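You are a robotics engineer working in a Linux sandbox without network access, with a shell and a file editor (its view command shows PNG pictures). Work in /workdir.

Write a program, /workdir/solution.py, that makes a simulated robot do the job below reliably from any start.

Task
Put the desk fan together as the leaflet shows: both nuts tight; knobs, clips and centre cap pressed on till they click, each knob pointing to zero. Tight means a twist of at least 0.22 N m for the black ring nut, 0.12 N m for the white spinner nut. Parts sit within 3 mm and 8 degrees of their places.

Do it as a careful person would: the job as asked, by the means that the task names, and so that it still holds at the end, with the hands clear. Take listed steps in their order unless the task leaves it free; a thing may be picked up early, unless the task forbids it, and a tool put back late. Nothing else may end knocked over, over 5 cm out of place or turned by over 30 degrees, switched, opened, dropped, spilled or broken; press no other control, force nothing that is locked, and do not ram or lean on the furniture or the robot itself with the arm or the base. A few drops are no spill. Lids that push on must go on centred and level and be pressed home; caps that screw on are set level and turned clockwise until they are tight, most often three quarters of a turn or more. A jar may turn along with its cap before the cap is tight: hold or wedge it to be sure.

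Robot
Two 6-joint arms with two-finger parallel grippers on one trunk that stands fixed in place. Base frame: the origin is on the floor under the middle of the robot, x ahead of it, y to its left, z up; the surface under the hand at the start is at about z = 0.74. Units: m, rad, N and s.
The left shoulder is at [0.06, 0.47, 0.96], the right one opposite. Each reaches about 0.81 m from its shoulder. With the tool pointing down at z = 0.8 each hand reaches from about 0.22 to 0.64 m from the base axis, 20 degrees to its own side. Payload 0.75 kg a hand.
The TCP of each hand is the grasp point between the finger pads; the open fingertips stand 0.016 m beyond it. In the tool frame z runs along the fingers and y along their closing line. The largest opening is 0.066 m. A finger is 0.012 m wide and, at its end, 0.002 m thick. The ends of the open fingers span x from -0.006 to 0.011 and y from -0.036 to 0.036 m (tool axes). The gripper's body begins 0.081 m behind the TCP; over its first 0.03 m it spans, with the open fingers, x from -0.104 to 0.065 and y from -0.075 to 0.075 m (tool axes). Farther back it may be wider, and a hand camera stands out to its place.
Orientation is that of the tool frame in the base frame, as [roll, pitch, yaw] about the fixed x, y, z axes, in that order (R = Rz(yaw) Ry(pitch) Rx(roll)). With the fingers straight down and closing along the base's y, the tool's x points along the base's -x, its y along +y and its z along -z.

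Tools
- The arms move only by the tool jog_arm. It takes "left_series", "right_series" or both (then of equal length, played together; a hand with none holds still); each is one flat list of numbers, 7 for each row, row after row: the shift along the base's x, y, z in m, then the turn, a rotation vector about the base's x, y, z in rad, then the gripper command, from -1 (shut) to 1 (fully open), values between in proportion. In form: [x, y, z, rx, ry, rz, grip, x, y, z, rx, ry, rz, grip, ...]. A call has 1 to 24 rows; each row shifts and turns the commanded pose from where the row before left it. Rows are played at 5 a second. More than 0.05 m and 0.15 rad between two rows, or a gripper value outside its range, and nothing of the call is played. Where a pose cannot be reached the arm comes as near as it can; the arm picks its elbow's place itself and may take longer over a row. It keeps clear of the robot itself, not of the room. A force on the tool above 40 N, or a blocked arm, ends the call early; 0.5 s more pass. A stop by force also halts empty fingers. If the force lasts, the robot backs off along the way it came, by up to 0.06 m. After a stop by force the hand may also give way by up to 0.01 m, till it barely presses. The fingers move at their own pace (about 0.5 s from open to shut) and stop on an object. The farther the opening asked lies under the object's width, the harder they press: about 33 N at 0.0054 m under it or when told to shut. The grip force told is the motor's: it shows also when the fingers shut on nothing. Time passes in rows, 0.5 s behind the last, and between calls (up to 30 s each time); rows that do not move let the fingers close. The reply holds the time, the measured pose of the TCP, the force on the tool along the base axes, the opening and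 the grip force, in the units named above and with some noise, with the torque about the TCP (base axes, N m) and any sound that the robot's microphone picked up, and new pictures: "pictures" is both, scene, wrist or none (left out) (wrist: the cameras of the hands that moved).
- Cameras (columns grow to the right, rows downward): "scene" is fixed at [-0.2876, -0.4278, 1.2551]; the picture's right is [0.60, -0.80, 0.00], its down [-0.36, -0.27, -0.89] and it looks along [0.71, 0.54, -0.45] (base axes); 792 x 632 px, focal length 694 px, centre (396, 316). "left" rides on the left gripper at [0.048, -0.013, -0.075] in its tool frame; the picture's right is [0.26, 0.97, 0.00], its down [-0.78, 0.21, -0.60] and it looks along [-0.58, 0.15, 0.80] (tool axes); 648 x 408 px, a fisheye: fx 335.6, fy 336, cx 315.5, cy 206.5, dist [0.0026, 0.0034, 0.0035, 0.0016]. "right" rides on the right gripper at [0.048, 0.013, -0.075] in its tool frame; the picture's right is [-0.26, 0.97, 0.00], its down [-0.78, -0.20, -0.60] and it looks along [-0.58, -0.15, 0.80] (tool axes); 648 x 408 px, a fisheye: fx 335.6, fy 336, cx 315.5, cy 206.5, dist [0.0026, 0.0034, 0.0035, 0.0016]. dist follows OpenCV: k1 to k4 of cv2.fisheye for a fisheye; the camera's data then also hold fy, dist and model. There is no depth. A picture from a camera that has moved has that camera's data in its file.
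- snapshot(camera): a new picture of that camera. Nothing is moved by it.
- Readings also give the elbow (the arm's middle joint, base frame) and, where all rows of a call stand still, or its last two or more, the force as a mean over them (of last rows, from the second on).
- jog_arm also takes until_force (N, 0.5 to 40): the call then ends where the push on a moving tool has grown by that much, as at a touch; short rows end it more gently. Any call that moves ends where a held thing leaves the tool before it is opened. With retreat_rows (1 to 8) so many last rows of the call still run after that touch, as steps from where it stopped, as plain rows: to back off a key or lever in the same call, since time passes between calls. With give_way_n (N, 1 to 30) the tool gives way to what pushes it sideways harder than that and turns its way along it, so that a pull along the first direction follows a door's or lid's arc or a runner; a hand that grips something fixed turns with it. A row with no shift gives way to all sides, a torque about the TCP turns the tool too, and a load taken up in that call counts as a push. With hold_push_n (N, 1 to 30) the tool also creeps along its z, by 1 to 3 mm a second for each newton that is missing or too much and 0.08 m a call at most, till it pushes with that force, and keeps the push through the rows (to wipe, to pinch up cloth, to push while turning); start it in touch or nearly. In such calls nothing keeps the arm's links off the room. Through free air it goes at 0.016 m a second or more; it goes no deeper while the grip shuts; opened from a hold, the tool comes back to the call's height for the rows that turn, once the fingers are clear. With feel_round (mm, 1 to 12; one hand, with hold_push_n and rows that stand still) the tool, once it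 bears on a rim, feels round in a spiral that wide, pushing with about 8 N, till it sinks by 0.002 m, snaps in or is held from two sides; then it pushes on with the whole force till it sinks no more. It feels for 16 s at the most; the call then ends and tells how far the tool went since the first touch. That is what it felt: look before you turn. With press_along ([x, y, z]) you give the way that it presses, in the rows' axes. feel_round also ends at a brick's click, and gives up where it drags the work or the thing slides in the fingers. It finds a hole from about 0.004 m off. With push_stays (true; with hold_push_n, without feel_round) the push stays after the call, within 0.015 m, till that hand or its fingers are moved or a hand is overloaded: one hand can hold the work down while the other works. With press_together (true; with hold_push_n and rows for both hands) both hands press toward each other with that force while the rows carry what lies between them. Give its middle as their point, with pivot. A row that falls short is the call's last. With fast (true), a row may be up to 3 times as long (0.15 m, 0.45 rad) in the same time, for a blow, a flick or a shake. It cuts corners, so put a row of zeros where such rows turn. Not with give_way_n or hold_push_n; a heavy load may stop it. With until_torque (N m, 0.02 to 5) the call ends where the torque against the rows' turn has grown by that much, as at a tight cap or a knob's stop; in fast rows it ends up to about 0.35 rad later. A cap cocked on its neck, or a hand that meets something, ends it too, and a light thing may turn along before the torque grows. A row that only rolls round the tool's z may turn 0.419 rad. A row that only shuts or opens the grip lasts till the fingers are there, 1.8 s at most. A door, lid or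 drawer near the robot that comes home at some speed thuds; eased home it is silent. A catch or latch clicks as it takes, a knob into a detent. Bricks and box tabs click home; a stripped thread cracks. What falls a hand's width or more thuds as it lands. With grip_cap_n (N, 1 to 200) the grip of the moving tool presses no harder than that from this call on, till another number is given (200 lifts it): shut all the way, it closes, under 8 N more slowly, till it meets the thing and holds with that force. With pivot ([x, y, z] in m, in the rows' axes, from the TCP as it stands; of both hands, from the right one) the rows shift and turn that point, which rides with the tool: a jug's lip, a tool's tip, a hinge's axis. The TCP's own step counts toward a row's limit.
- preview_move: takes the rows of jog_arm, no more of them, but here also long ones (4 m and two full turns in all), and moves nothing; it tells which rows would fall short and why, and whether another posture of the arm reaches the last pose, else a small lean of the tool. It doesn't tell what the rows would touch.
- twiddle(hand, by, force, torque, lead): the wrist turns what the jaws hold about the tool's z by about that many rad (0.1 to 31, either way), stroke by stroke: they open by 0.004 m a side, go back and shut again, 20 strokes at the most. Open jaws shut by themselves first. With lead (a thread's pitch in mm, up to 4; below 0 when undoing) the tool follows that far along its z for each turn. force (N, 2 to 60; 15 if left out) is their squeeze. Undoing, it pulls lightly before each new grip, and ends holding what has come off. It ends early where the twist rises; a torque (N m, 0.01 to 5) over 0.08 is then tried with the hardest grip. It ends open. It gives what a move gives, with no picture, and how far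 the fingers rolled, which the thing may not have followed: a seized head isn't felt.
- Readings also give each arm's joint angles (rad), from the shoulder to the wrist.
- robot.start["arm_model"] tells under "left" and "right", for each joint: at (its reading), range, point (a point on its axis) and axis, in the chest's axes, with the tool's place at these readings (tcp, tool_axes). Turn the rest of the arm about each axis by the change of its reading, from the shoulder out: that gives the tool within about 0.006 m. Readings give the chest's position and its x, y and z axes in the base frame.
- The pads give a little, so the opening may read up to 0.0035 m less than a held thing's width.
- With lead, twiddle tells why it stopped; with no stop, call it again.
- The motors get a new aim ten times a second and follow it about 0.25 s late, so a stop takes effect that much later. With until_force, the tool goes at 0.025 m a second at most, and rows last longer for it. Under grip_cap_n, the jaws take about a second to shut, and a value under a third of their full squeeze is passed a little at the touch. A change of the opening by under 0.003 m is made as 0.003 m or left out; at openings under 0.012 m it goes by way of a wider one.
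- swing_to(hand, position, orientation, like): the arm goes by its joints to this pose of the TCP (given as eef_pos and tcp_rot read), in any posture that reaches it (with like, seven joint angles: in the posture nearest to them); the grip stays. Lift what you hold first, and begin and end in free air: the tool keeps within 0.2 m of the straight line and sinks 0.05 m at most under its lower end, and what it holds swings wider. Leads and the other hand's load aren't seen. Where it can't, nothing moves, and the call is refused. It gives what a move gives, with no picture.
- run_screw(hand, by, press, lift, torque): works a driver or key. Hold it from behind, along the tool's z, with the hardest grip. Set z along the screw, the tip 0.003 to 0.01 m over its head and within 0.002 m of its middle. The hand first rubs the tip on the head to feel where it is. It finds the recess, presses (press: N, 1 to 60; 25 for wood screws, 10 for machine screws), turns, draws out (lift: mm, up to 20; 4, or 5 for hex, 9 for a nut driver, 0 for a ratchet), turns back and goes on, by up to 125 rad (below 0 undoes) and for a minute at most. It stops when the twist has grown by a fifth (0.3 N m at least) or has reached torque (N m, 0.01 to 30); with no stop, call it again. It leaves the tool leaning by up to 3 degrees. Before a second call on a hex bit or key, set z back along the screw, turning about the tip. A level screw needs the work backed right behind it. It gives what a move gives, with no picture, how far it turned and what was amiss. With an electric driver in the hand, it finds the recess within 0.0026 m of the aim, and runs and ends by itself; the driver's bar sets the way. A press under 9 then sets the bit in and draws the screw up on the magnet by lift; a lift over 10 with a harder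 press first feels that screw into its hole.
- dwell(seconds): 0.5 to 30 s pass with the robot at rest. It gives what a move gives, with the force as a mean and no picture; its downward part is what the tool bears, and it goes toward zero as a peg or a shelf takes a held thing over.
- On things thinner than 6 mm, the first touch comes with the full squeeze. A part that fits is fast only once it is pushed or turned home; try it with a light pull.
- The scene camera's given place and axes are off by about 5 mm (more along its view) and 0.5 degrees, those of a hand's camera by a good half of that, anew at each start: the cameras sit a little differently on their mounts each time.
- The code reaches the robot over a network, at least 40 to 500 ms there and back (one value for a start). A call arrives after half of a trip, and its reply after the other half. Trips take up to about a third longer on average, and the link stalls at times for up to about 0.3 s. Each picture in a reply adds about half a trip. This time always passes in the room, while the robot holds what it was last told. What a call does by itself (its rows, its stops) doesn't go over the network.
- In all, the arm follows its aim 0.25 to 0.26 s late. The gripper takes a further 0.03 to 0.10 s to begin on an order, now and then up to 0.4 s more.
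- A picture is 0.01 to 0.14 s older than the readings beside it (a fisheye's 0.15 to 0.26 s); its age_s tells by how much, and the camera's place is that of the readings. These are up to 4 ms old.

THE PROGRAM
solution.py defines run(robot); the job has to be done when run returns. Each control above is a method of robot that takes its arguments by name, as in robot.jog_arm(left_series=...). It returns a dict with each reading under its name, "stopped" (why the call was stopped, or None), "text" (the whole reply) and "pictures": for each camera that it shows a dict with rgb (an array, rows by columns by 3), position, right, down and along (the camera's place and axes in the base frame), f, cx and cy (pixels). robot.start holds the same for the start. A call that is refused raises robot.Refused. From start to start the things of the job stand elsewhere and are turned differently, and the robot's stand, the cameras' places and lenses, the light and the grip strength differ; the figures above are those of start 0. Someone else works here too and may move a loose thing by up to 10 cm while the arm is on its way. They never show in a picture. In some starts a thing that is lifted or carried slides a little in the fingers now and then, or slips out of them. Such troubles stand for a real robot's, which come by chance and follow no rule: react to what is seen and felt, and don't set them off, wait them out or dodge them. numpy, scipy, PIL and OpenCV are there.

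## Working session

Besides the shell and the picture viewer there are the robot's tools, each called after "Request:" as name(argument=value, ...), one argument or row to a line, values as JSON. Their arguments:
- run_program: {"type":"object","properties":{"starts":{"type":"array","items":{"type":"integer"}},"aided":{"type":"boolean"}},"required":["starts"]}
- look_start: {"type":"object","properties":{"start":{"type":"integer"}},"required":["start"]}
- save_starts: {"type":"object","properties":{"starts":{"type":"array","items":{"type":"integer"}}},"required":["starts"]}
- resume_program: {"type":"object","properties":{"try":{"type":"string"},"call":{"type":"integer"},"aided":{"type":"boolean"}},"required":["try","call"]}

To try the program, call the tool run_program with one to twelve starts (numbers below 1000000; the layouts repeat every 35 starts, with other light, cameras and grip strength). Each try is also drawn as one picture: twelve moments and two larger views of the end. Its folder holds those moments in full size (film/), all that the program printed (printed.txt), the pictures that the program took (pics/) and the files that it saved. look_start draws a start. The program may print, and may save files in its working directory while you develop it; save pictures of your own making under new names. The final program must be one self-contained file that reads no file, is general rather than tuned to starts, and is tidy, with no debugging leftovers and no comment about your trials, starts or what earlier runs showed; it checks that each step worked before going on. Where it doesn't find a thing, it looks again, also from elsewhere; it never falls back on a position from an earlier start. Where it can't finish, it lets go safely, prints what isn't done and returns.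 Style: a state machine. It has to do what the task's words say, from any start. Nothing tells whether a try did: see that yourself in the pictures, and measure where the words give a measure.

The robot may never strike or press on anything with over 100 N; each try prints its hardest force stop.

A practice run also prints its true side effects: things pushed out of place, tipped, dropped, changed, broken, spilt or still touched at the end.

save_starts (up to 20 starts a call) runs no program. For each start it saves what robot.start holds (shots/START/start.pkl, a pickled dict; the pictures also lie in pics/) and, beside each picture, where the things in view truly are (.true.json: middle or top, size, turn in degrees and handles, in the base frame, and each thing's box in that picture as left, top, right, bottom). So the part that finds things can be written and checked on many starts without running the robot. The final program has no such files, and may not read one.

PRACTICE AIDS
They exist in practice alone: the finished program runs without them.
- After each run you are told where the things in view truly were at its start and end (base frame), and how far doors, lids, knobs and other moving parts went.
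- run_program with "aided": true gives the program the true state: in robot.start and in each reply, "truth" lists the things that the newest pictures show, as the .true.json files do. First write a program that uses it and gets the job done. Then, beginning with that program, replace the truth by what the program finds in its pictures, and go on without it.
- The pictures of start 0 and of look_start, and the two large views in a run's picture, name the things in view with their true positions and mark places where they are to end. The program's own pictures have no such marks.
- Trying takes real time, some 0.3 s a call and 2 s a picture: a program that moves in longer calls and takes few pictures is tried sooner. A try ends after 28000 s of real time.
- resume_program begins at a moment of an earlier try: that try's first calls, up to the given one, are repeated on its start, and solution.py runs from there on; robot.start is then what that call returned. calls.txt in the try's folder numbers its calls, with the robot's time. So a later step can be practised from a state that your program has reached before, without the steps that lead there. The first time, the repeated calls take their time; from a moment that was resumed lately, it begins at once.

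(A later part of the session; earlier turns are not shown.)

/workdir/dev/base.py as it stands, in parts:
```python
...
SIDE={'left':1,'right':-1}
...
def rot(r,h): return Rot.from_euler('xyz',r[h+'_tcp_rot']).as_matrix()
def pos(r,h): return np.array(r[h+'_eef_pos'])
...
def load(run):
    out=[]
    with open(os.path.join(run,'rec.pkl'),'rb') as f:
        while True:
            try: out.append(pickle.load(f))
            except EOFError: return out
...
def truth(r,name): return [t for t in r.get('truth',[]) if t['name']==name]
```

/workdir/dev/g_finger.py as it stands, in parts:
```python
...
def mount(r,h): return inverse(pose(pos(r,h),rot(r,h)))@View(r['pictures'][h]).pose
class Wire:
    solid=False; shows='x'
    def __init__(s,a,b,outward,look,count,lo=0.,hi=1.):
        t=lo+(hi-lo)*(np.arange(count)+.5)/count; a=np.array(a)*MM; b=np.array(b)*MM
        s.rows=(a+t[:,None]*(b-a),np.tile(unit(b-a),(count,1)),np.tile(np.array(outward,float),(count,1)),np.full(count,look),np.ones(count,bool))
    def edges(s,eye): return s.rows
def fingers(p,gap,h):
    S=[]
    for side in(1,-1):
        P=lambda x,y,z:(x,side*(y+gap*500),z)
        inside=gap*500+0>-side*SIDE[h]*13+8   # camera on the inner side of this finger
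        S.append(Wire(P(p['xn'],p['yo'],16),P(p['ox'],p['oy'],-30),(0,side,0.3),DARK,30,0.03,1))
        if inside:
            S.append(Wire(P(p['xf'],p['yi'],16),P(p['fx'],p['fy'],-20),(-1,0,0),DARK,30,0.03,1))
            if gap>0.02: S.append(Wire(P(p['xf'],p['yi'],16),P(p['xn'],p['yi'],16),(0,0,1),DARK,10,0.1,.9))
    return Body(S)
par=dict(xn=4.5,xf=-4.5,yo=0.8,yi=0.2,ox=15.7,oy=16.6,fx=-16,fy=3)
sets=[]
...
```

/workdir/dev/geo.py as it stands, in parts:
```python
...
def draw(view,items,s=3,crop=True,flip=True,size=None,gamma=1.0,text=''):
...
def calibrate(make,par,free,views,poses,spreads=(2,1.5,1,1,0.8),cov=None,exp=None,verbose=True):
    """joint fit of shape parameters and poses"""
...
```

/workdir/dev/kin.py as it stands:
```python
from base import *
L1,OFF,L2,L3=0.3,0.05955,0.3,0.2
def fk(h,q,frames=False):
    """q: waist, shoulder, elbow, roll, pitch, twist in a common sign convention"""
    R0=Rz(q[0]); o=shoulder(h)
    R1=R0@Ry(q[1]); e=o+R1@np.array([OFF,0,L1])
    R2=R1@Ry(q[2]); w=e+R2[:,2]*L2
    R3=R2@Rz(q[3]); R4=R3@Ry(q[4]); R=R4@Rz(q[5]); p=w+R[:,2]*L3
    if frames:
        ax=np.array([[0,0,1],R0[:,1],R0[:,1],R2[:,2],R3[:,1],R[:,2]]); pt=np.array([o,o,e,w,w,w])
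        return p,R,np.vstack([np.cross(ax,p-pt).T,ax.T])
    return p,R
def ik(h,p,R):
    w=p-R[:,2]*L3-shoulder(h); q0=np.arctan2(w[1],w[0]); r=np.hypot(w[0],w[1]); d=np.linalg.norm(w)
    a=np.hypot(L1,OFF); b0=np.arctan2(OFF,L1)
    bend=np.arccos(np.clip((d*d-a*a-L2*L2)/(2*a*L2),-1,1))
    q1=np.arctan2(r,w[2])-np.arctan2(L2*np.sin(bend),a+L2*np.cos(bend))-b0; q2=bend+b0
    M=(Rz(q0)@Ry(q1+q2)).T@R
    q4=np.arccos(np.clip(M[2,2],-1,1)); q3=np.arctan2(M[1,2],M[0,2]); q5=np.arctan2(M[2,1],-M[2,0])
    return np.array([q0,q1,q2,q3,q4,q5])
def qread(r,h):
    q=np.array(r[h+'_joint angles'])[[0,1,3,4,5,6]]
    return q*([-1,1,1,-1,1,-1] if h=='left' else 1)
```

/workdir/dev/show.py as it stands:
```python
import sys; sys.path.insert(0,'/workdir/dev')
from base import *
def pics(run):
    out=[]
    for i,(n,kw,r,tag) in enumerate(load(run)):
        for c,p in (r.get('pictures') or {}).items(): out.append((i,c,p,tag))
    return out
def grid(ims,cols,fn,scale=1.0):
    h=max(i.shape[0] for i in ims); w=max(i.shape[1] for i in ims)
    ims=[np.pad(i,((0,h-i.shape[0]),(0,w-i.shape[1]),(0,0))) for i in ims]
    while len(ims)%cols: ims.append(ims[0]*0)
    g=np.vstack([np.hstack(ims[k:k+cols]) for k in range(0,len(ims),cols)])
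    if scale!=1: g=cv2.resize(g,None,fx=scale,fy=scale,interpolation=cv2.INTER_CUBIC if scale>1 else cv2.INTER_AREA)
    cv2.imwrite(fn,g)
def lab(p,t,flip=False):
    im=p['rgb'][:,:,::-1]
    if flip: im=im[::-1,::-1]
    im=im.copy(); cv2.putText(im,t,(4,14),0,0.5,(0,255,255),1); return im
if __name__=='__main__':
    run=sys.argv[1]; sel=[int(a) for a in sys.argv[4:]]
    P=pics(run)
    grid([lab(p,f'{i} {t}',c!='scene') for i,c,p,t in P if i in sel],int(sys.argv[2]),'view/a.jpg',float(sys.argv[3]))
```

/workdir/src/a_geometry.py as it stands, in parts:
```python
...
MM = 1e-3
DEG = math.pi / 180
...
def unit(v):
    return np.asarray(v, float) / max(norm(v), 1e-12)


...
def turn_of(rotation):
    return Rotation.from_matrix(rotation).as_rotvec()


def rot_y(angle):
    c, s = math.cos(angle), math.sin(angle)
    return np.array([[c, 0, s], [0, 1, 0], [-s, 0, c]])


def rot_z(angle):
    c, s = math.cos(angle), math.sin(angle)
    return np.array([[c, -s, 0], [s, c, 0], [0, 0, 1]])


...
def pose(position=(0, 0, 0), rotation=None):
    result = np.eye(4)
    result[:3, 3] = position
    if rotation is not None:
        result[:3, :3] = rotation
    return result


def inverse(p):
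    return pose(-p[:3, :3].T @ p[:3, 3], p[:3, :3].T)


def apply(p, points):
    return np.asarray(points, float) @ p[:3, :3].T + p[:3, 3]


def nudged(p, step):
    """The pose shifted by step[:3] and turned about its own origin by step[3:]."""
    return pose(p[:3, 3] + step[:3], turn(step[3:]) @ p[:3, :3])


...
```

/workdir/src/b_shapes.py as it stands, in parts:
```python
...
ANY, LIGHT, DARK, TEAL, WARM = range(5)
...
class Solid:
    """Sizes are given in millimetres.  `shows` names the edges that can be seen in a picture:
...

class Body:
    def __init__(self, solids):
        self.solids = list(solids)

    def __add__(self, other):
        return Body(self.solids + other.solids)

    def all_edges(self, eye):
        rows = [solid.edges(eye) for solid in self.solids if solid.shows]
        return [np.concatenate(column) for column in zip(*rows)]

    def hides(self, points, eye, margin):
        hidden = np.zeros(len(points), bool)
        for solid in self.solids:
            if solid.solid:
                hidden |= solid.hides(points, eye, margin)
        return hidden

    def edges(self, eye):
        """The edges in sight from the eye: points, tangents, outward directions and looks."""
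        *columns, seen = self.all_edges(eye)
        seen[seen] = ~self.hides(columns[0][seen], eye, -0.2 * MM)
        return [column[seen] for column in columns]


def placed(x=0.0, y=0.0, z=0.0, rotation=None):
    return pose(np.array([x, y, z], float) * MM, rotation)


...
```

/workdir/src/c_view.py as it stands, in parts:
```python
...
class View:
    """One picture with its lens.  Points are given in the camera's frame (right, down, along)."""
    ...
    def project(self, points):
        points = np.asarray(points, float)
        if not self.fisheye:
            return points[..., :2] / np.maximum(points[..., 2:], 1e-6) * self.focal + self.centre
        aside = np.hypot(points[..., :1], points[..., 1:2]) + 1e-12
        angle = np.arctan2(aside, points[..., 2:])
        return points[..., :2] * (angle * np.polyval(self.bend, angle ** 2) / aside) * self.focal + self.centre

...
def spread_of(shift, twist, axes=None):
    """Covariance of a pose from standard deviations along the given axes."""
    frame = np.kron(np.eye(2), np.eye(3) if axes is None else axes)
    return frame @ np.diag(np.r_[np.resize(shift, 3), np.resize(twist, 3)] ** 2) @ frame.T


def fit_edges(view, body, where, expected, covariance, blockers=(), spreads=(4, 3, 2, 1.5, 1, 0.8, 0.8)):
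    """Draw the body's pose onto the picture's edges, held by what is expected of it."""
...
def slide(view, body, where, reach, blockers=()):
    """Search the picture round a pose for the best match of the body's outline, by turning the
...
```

View /workdir/view/a.jpg

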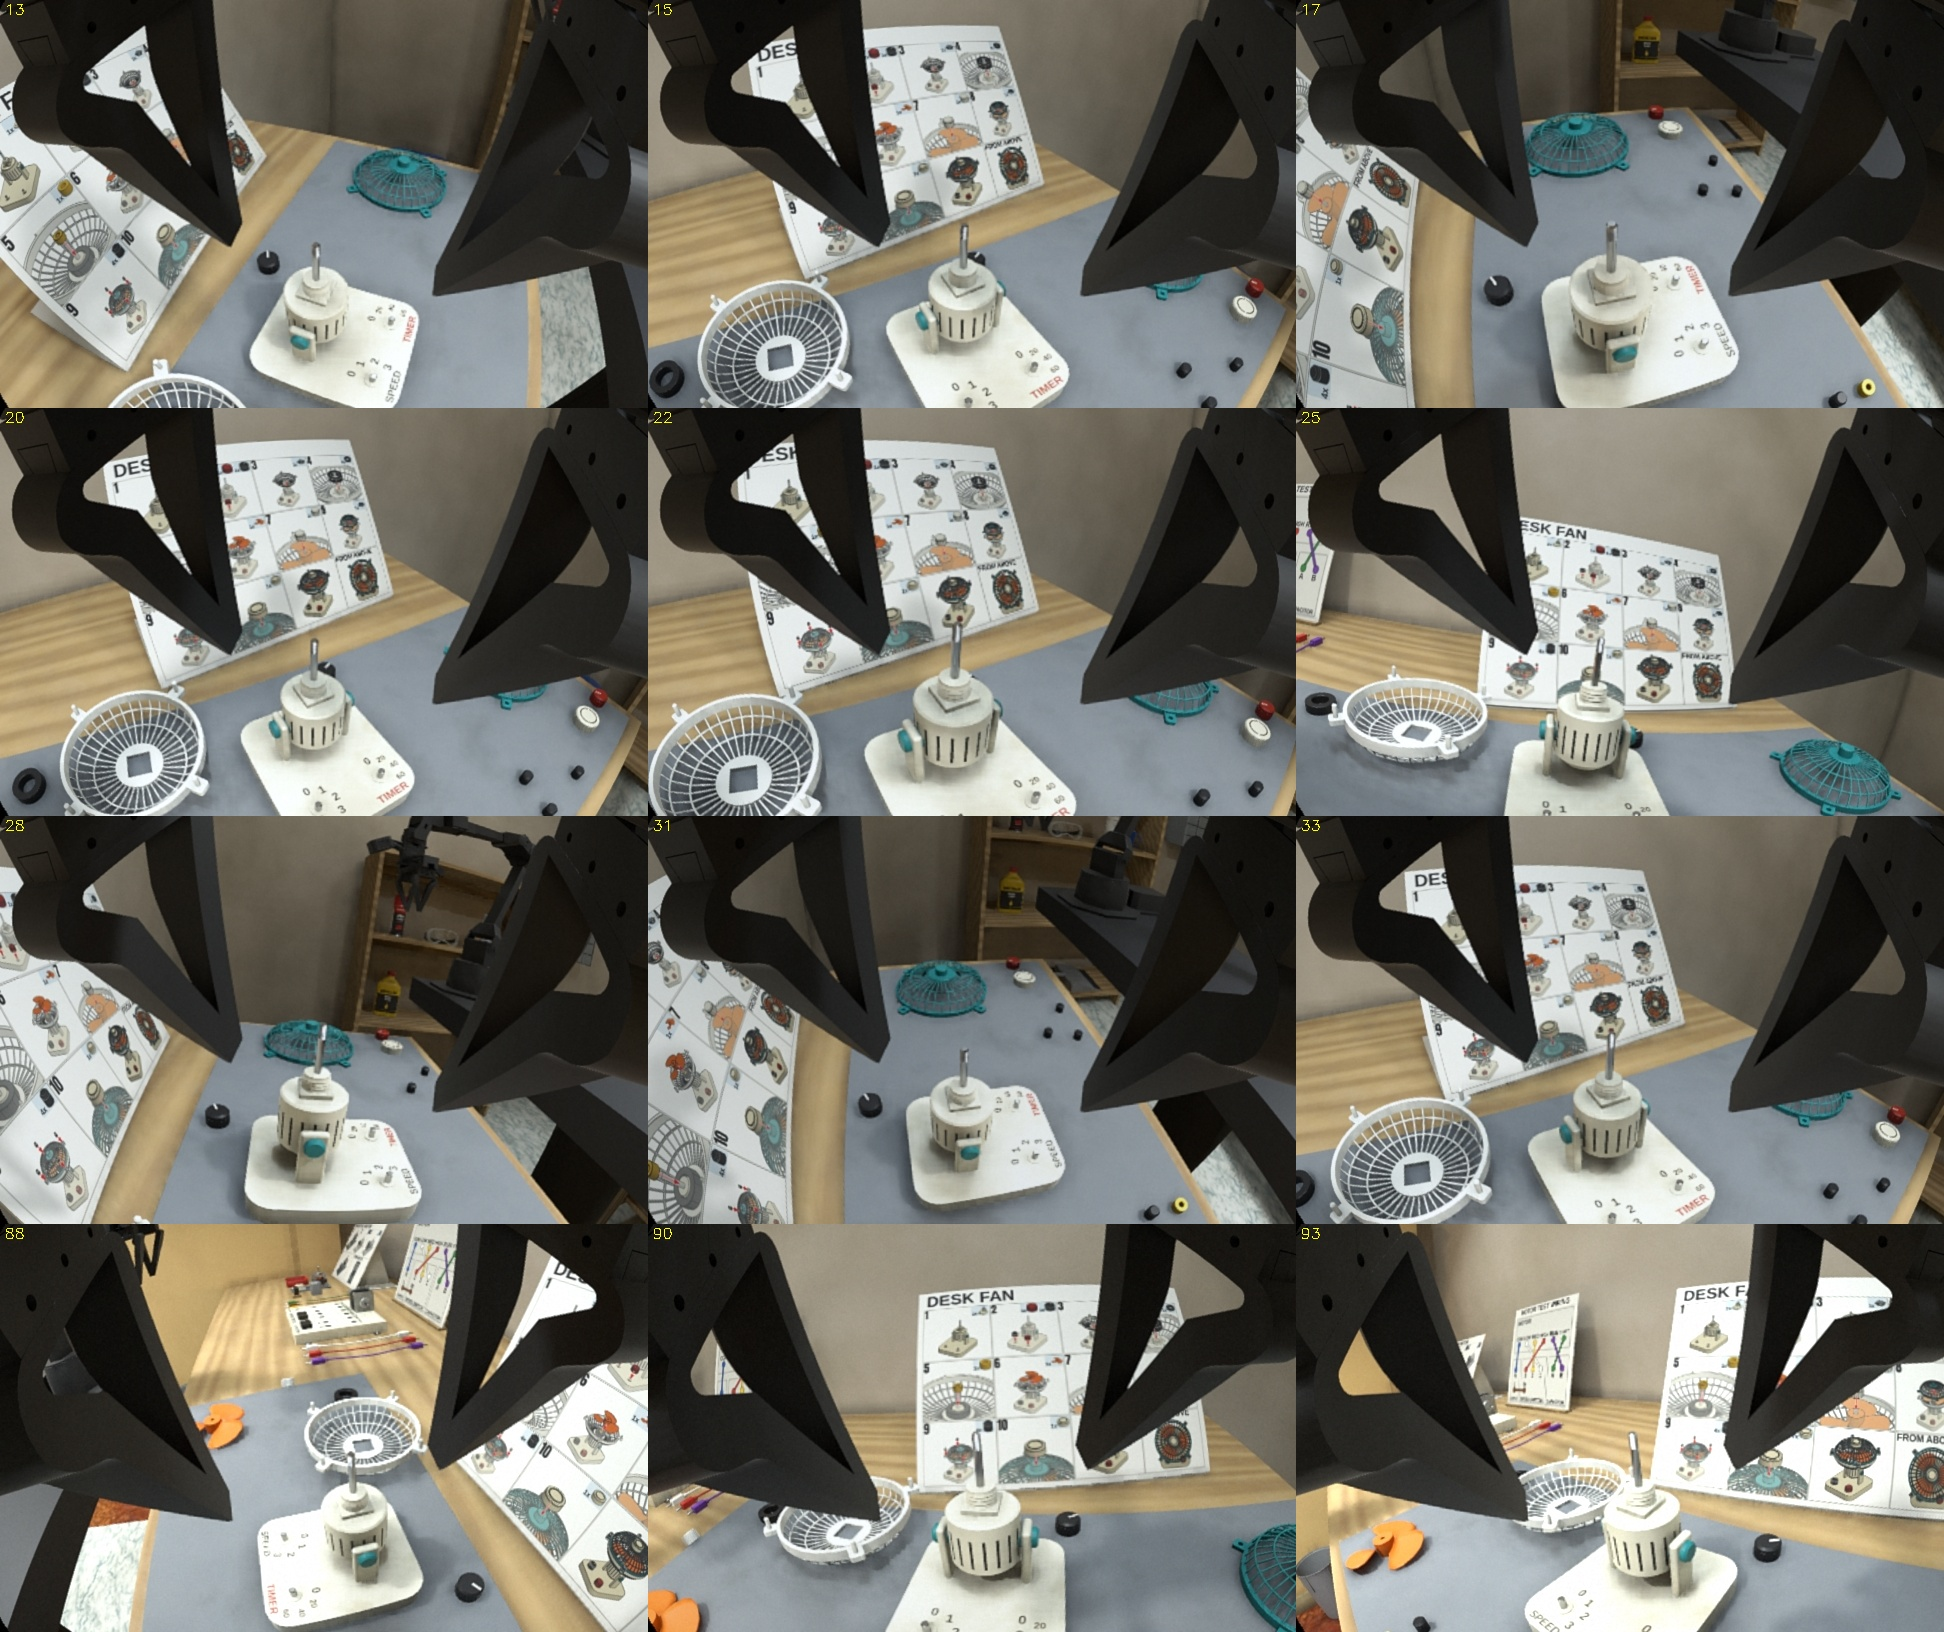

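```bash
cd /workdir && python3 - <<'E'
import re
s=open('src/b_shapes.py').read()
s=s.replace('''class Body:
''','''class Wire:
    """A straight edge from one point to another, in millimetres, that hides nothing."""

    solid, shows = False, "edge"

    def __init__(self, first, last, outward, look, count):
        first, last = np.array(first, float) * MM, np.array(last, float) * MM
        shares = (np.arange(count) + 0.7) / (count + 0.4)
        self.rows = (first + shares[:, None] * (last - first), np.tile(unit(last - first), (count, 1)),
                     np.tile(np.array(outward, float), (count, 1)), np.full(count, look), np.ones(count, bool))

    def edges(self, eye):
        return self.rows


class Body:
''')
open('src/b_shapes.py','w').write(s)
E
cat > src/d_fingers.py <<'E'
from c_view import *  # BUILD-DROP

# ----------------------------------------------------------------------------------------------
# The fingers as the hand's camera sees them.  Millimetres in the tool frame; y counts outward
# from the pad.
# ----------------------------------------------------------------------------------------------

TIP_X = 2.5
TIP_Z = 16.0
FINGER_HULLS = (
    [(4.8, -0.1, 16), (-4.8, -0.1, 16), (4.8, 2.2, 16), (-4.8, 2.2, 16),
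     (17, 4.5, -40), (16.3, 26.2, -40), (-25, 5.5, -40), (-25, 26, -40)],
    [(x, y, z) for y in (5.5, 26) for x, z in ((17, -40), (21.5, -45), (23, -51), (21.5, -57), (17, -61),
                                               (17, -80), (-29, -80), (-29, -52), (-25, -40))],
)


def finger_points(points, side, gap):
    return (np.array(points, float) + [TIP_X, gap / MM / 2, 0]) * [1, side, 1]


def open_fingers(gap):
    """The outlines of both fingers near their tips."""
    wires = []
    for side in (1, -1):
        near, far, outer, outer_root, far_root = finger_points(
            [(4.82, -0.09, TIP_Z), (-4.82, -0.09, TIP_Z), (4.82, 2.16, TIP_Z), (14.18, 21.86, -30), (-17.8, 3.53, -20)],
            side, gap)
        wires += [Wire(outer, outer_root, (0, side, 0.3), DARK, 30), Wire(far, far_root, (-1, 0, 0), DARK, 30),
                  Wire(far, near, (0, 0, 1), DARK, 10)]
    return Body(wires)


def mask_fingers(view, mount, gap):
    """Mark the pixels that the fingers cover."""
    covered = np.zeros(view.free.shape, np.uint8)
    shares = np.linspace(0, 1, 7)[:, None, None, None]
    for side in (1, -1):
        for hull in FINGER_HULLS:
            corners = apply(inverse(mount), finger_points(hull, side, gap) * MM)
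            pixels = view.project(corners[:, None] * shares + corners * (1 - shares)).reshape(-1, 2)
            cv2.fillConvexPoly(covered, cv2.convexHull(np.round(pixels).astype(np.int32)), 1)
    view.free = cv2.dilate(covered, np.ones((5, 5), np.uint8)) == 0


def fit_mount(view, given, gap):
    """The camera's true place on the hand, from the open fingers in its picture."""
    expected = inverse(given)
    covariance = spread_of((3 * MM, 3 * MM, 6 * MM), 0.3 * DEG)
    lever = np.eye(6)
    lever[:3, 3:] = np.cross(np.eye(3), expected[:3, 3]).T
    covariance = lever @ covariance @ lever.T
    starts = [nudged(expected, np.array([0, down, depth, 0, 0, 0]) * MM) for down in (-2, 2) for depth in (-6, 0, 6)]
    fits = [fit_edges(view, open_fingers(gap), start, expected, covariance, spreads=(10, 8, 6, 4, 3, 2, 1, 0.7, 0.7))
            for start in starts]
    best = max(fits, key=lambda fit: fit.support)
    return inverse(best.where), best.support
E
cat > dev/data.py <<'E'
from geo import *
from d_fingers import *
import kin
def given_mount(r,h): return inverse(pose(pos(r,h),rot(r,h)))@View(r['pictures'][h]).pose
def views_of(run,mount_tag='fingers'):
    R=load(run); M={}; out=[]
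    for i,(n,kw,r,t) in enumerate(R):
        for h,p in (r.get('pictures') or {}).items():
            if h=='scene' or i==0 or h+'_eef_pos' not in r: continue
            v=View(p)
            if h not in M:
                if t!=mount_tag: continue
                M[h],sup=fit_mount(v,given_mount(r,h),r[h+'_finger_gap'])
                if sup<0.8: print(run,h,'mount',M[h][:3,3]*1e3,sup)
            v.h=h; v.i=i; v.tag=t; v.r=r; v.q=kin.qread(r,h); v.mount=M[h]; v.tool=pose(pos(r,h),rot(r,h)); v.pose=v.tool@M[h]; v.run=run
            mask_fingers(v,M[h],r[h+'_finger_gap']); out.append(v)
    return out
def true_pose(t,centre):
    """pose from a truth entry; centre = box centre in the body's frame (mm)"""
    R=rot_z(t['yaw']*DEG); return pose(np.array(t['centre'])-R@np.array(centre)*MM,R)
if __name__=='__main__':
    ims=[]
    for s in(7,14,28,24):
        t=time.time(); V=views_of(f'runs/007_start{s}'); print(time.time()-t)
        for h in SIDE:
            vs=[v for v in V if v.h==h]; print(s,h,vs[0].mount[:3,3]*1e3)
            if s==14:
              for v in vs[0:6:2]:
                im=(255*(v.rgb[:,:,::-1]/255.)**.6).astype(np.uint8); im[~v.free,2]//=2; im[~v.free,1]+=30; ims.append(im[::-1,::-1])
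    grid(ims,3,'view/a.jpg',0.8)
E
python3 dev/data.py
```

```text
0.6618623733520508
7 left [ 44.943 -11.736 -69.622]
7 right [ 44.855  11.183 -70.786]
0.7107067108154297
14 left [ 43.155 -12.916 -68.834]
14 right [ 45.333  11.883 -74.896]
0.39228129386901855
28 left [ 49.696 -11.862 -75.523]
28 right [ 47.714  10.158 -71.409]
0.4493675231933594
24 left [ 48.854 -12.613 -78.306]
24 right [ 47.13   13.486 -75.212]
```

View /workdir/view/a.jpg

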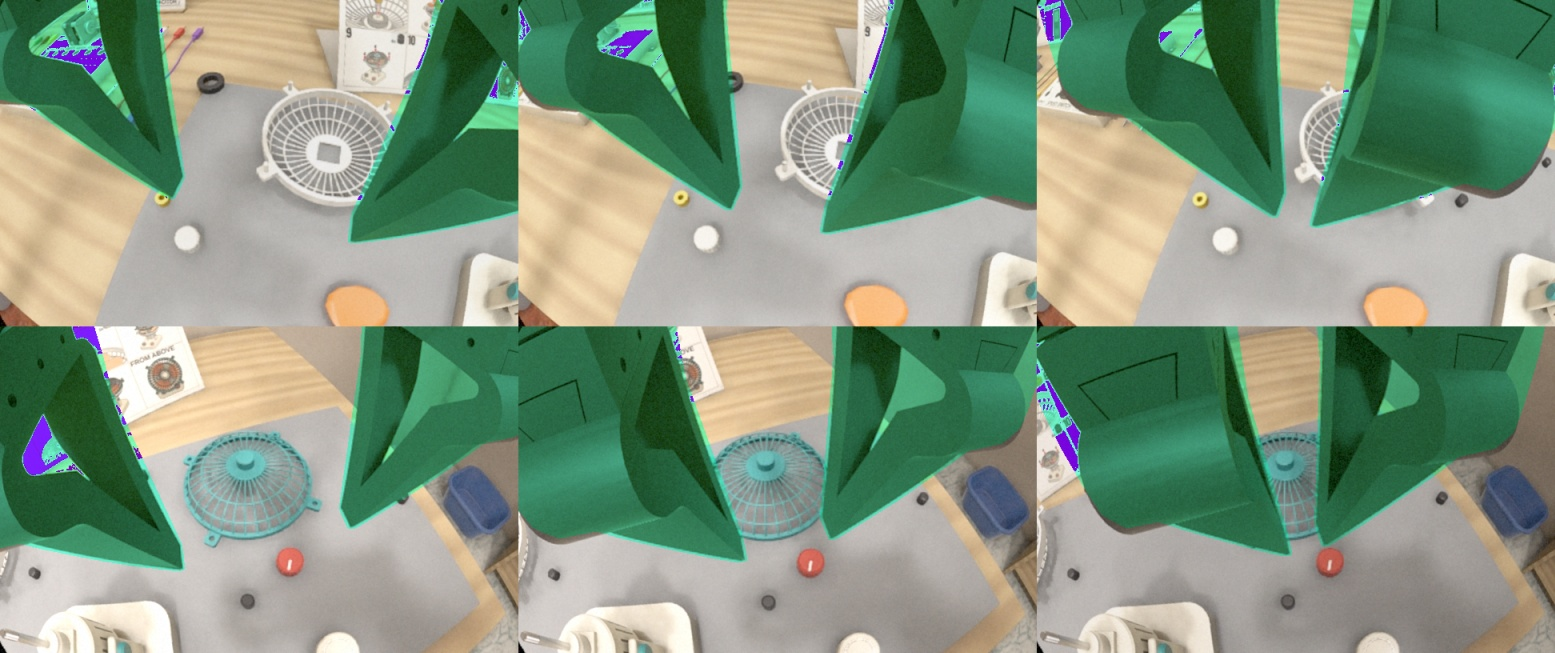

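```bash
cd /workdir && sed -i 's/((17, -40), (21.5, -45), (23, -51)/((17, -38), (21, -40.5), (23.5, -46), (23.5, -52)/' src/d_fingers.py && python3 - <<'E'
import sys; sys.path.insert(0,'dev')
from data import *
ims=[]
for s in(7,14,28,24):
    R=load(f'runs/007_start{s}')
    for h in SIDE:
        rs=[r for n,kw,r,t in R if h in (r.get('pictures') or {}) and h+'_eef_pos' in r and r[h+'_finger_gap']>0.06][1:]
        res=[]
        for r in rs[:12]:
            v=View(r['pictures'][h]); M,sup=fit_mount(v,given_mount(rs[0],h),r[h+'_finger_gap']); res.append(np.r_[M[:3,3]*1e3,turn_of(M[:3,:3]@given_mount(rs[0],h)[:3,:3].T)/DEG,sup])
            if s==14 and h=='left' and len(ims)<2: ims.append(draw(v,[(open_fingers(r[h+'_finger_gap']),inverse(M))],size=1400,gamma=.6))
        res=np.array(res); print(s,h,np.median(res,0),res.std(0),res[:,6].min())
grid(ims,1,'view/a.jpg')
E
```

```text
7 left [ 44.923 -11.758 -69.646  -0.052  -0.023  -0.313   0.953] [0.029 0.066 0.074 0.024 0.015 0.024 0.073] 0.7607915491763866
7 right [ 44.888  11.17  -70.742  -0.118  -0.118   0.06    0.966] [0.018 0.051 0.047 0.021 0.012 0.021 0.054] 0.7783976874729742
14 left [ 43.14  -12.987 -68.833  -0.133   0.042  -0.082   0.95 ] [0.027 0.091 0.109 0.042 0.013 0.032 0.084] 0.6572258357193221
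14 right [ 45.411  11.875 -74.932   0.102  -0.104   0.085   0.973] [0.03  0.049 0.037 0.019 0.012 0.02  0.013] 0.9433093802899456
28 left [ 49.555 -11.876 -75.11   -0.124   0.017  -0.084   0.945] [0.065 0.098 0.192 0.039 0.04  0.038 0.105] 0.6216185407327193
28 right [ 47.696  10.252 -71.252  -0.056  -0.095   0.254   0.951] [0.027 0.047 0.056 0.02  0.025 0.017 0.073] 0.7599953017264115
24 left [ 48.805 -12.729 -78.262  -0.255  -0.15    0.068   0.955] [0.036 0.171 0.081 0.064 0.023 0.046 0.069] 0.7312441444466222
24 right [ 46.956  13.646 -74.787   0.176  -0.195   0.084   0.954] [0.057 0.104 0.14  0.03  0.029 0.041 0.033] 0.8448824925546466
```

View /workdir/view/a.jpg

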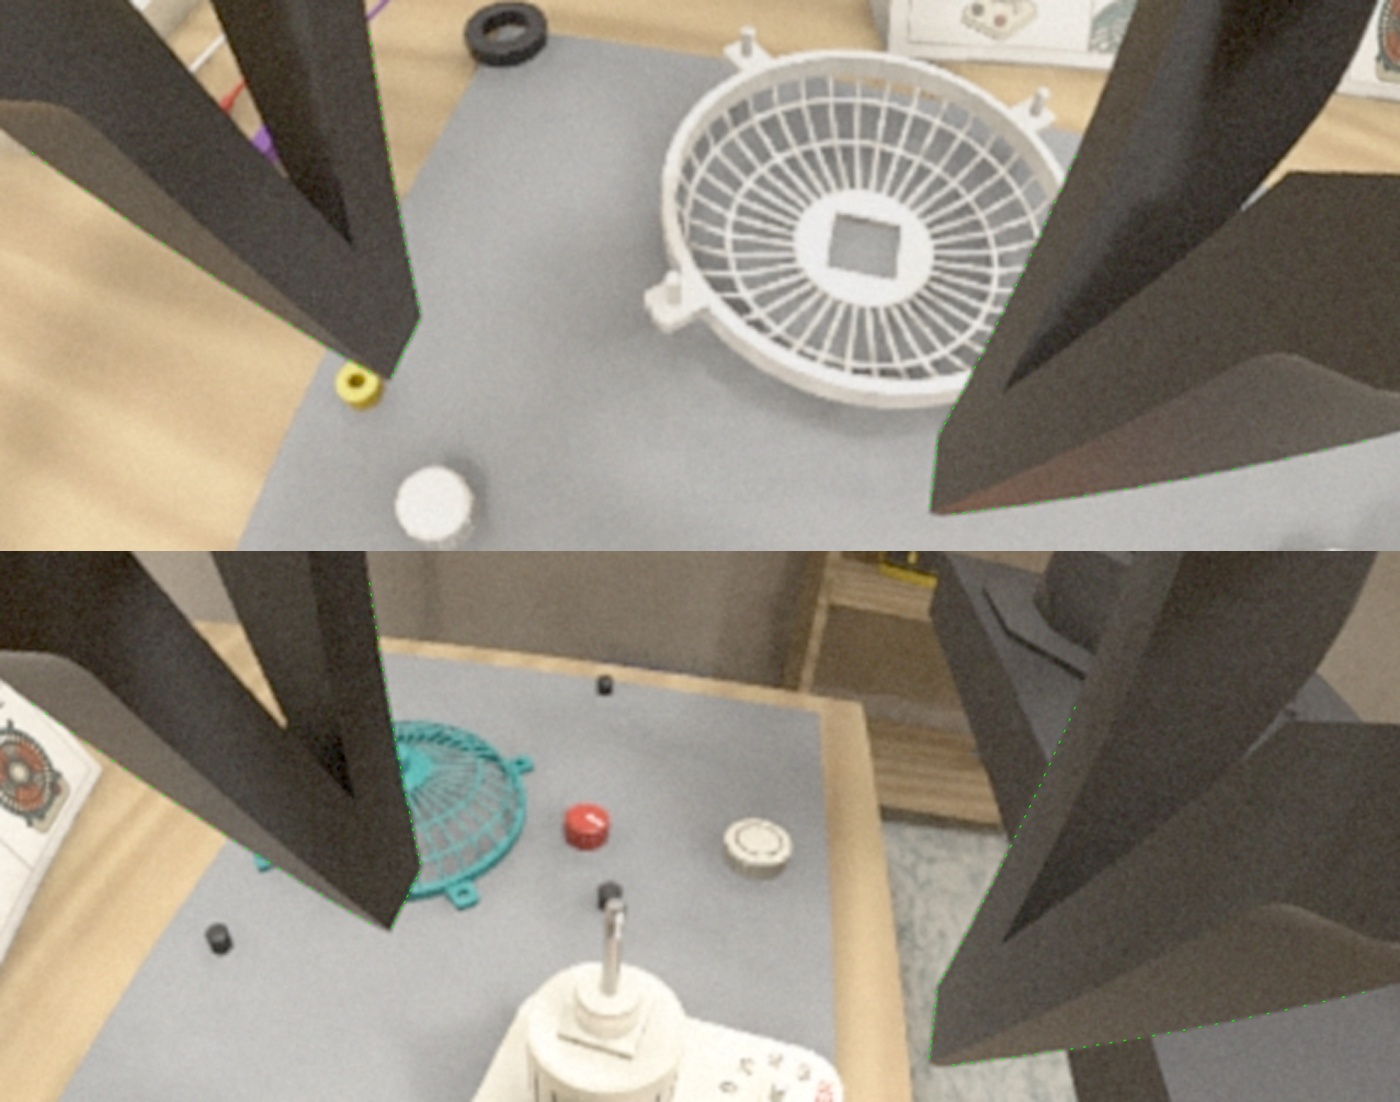

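```bash
cd /workdir && cat > dev/g_stand3.py <<'E'
from data import *
def make(p):
    S=[Solid((p['ba'],p['bb'],p['br']),(0,p['bh']),at=placed(0,p['by']),pitch=4,shows='tcbs'),
       Solid(p['hr'],(p['h0'],p['h1']),shows='tcbs'),
       Solid((p['sq'],p['sq'],.3),(p['h1'],p['sq1']),ANY,'tc'),
       Solid(p['nr'],(p['sq1'],p['n1']),ANY,'tc'),
       Solid(p['sr'],(p['n1'],144),ANY,'ts')]
    for sx in(-1,1):
        S+=[Solid(p['kr'],(p['bh'],p['k1']),ANY,'s',at=placed(sx*p['kx'],p['ky']),pitch=1.5),
            Solid((p['ya'],p['yb'],.5),(p['bh'],p['y1']),ANY,shows='tcs',at=placed(sx*p['yx'],0)),
            Solid(p['pr'],(p['p0'],p['p1']),TEAL,'tbs',at=placed(0,0,p['pz'],rot_y(sx*90*DEG)))]
    for k in range(18):
        for side in(-1,1):
            R=rot_z((20*k)*DEG)
            S.append(Wire(R@[p['hr']+.1,side*p['vw'],p['v0']],R@[p['hr']+.1,side*p['vw'],p['v1']],R@[0,side,0],DARK,4))
    return Body(S)
par=dict(ba=62,bb=72,br=22.4,bh=22,by=-22,hr=27,h0=46.5,h1=88,sq=12.9,sq1=93.5,nr=10,n1=106.5,sr=3,kr=3,k1=30.5,kx=32,ky=-66,pr=7.6,p0=35,p1=39.2,pz=62.5,v0=54,v1=72,vw=1.05,ya=3.5,yb=9,y1=70,yx=31)
if __name__=='__main__':
    views=[];poses=[];b=make(par)
    for s in(7,14,28,24):
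        run=f'runs/007_start{s}'; T=true_pose(truth(load(run)[0][2],'desk fan stand')[0],(0,-22,72))
        for v in views_of(run):
            if v.tag!='desk fan stand': continue
            w=inverse(v.pose)@T
            sc,w=slide(v,b,w,45); f=fit_edges(v,b,w,w,spread_of(0.012,0.06),spreads=(6,4,4,3,2,1.5,1,.8)); print(s,v.h,round(sc,2),round(f.support,2),f.count,end=' | '); views.append(v); poses.append(f.where)
    par,poses=calibrate(make,par,'br bh by hr h0 h1 sq sq1 nr n1 sr kr kx ky pr p0 p1 pz vw ya yb y1 yx'.split(),views,poses)
    pickle.dump((par,poses),open('view/poses.pkl','wb'))
    grid([draw(v,[(make(par),w)],size=640) for v,w in list(zip(views,poses))[2::12]],3,'view/a.jpg')
E
time python3 dev/g_stand3.py
```

```text
7 left 0.66 0.63 534 | 7 left 0.75 0.77 493 | 7 left 0.76 0.76 503 | 7 left 0.76 0.76 428 | 7 left 0.69 0.71 435 | 7 left 0.71 0.69 520 | 7 left 0.68 0.69 542 | 7 left 0.75 0.73 497 | 7 left 0.74 0.71 465 | 7 right 0.67 0.73 481 | 7 right 0.62 0.72 497 | 7 right 0.6 0.76 462 | 7 right 0.73 0.79 505 | 7 right 0.7 0.79 480 | 7 right 0.75 0.77 448 | 7 right 0.69 0.8 455 | 7 right 0.59 0.63 536 | 7 right 0.7 0.8 458 | 14 left 0.59 0.63 522 | 14 left 0.68 0.74 523 | 14 left 0.7 0.74 534 | 14 left 0.7 0.73 463 | 14 left 0.74 0.69 458 | 14 left 0.71 0.69 470 | 14 left 0.73 0.74 509 | 14 left 0.76 0.72 473 | 14 left 0.73 0.72 492 | 14 right 0.5 0.65 527 | 14 right 0.49 0.66 501 | 14 right 0.47 0.7 473 | 14 right 0.52 0.66 510 | 14 right 0.5 0.69 472 | 14 right 0.47 0.73 420 | 14 right 0.51 0.65 491 | 14 right 0.47 0.64 549 | 14 right 0.52 0.67 484 | 28 left 0.58 0.66 537 | 28 left 0.64 0.66 583 | 28 left 0.61 0.67 522 | 28 left 0.65 0.68 561 | 28 left 0.61 0.66 529 | 28 left 0.67 0.67 501 | 28 left 0.63 0.59 463 | 28 left 0.63 0.66 533 | 28 left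 0.66 0.71 516 | 28 right 0.69 0.8 502 | 28 right 0.63 0.69 468 | 28 right 0.64 0.73 468 | 28 right 0.66 0.78 503 | 28 right 0.68 0.76 470 | 28 right 0.61 0.68 492 | 28 right 0.64 0.76 508 | 28 right 0.63 0.75 464 | 28 right 0.63 0.75 472 | 24 left 0.58 0.66 488 | 24 left 0.67 0.76 503 | 24 left 0.62 0.66 490 | 24 left 0.62 0.76 512 | 24 left 0.63 0.77 452 | 24 left 0.71 0.72 476 | 24 left 0.66 0.69 498 | 24 left 0.61 0.65 532 | 24 left 0.62 0.78 491 | 24 right 0.66 0.63 518 | 24 right 0.68 0.76 458 | 24 right 0.69 0.7 455 | 24 right 0.69 0.71 484 | 24 right 0.69 0.74 515 | 24 right 0.7 0.61 464 | 24 right 0.65 0.71 476 | 24 right 0.66 0.68 432 | 24 right 0.69 0.75 525 | support [0.655 0.798 0.794 0.801 0.755 0.735 0.721 0.778 0.759 0.756 0.773 0.771 0.81  0.826 0.786 0.832 0.628 0.831 0.657 0.758 0.755 0.762 0.727 0.735 0.775 0.764 0.758 0.676 0.674 0.712 0.669 0.68  0.755
 0.666 0.655 0.678 0.675 0.663 0.691 0.682 0.687 0.713 0.65  0.668 0.708 0.823 0.702 0.765 0.801 0.782 0.699 0.799 0.783 0.766 0.684 0.781 0.685 0.779 0.791 0.75  0.718 0.669 0.797 0.662 0.76  0.739
 0.727 0.781 0.664 0.731 0.726 0.776]
br=22.40(0.10), bh=20.19(0.09), by=-22.02(0.04), hr=26.82(0.02), h0=45.26(0.09), h1=87.22(0.07), sq=12.52(0.04), sq1=92.51(0.08), nr=9.87(0.03), n1=105.82(0.08), sr=2.75(0.02), kr=2.84(0.02), kx=31.98(0.05), ky=-65.82(0.04), pr=7.53(0.04), p0=34.54(0.05), p1=39.00(0.04), pz=61.95(0.09), vw=1.21(0.02), ya=3.16(0.03), yb=9.87(0.04), y1=70.75(0.09), yx=31.24(0.02)
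real	0m36.823s
user	0m35.932s
sys	0m0.609s
```

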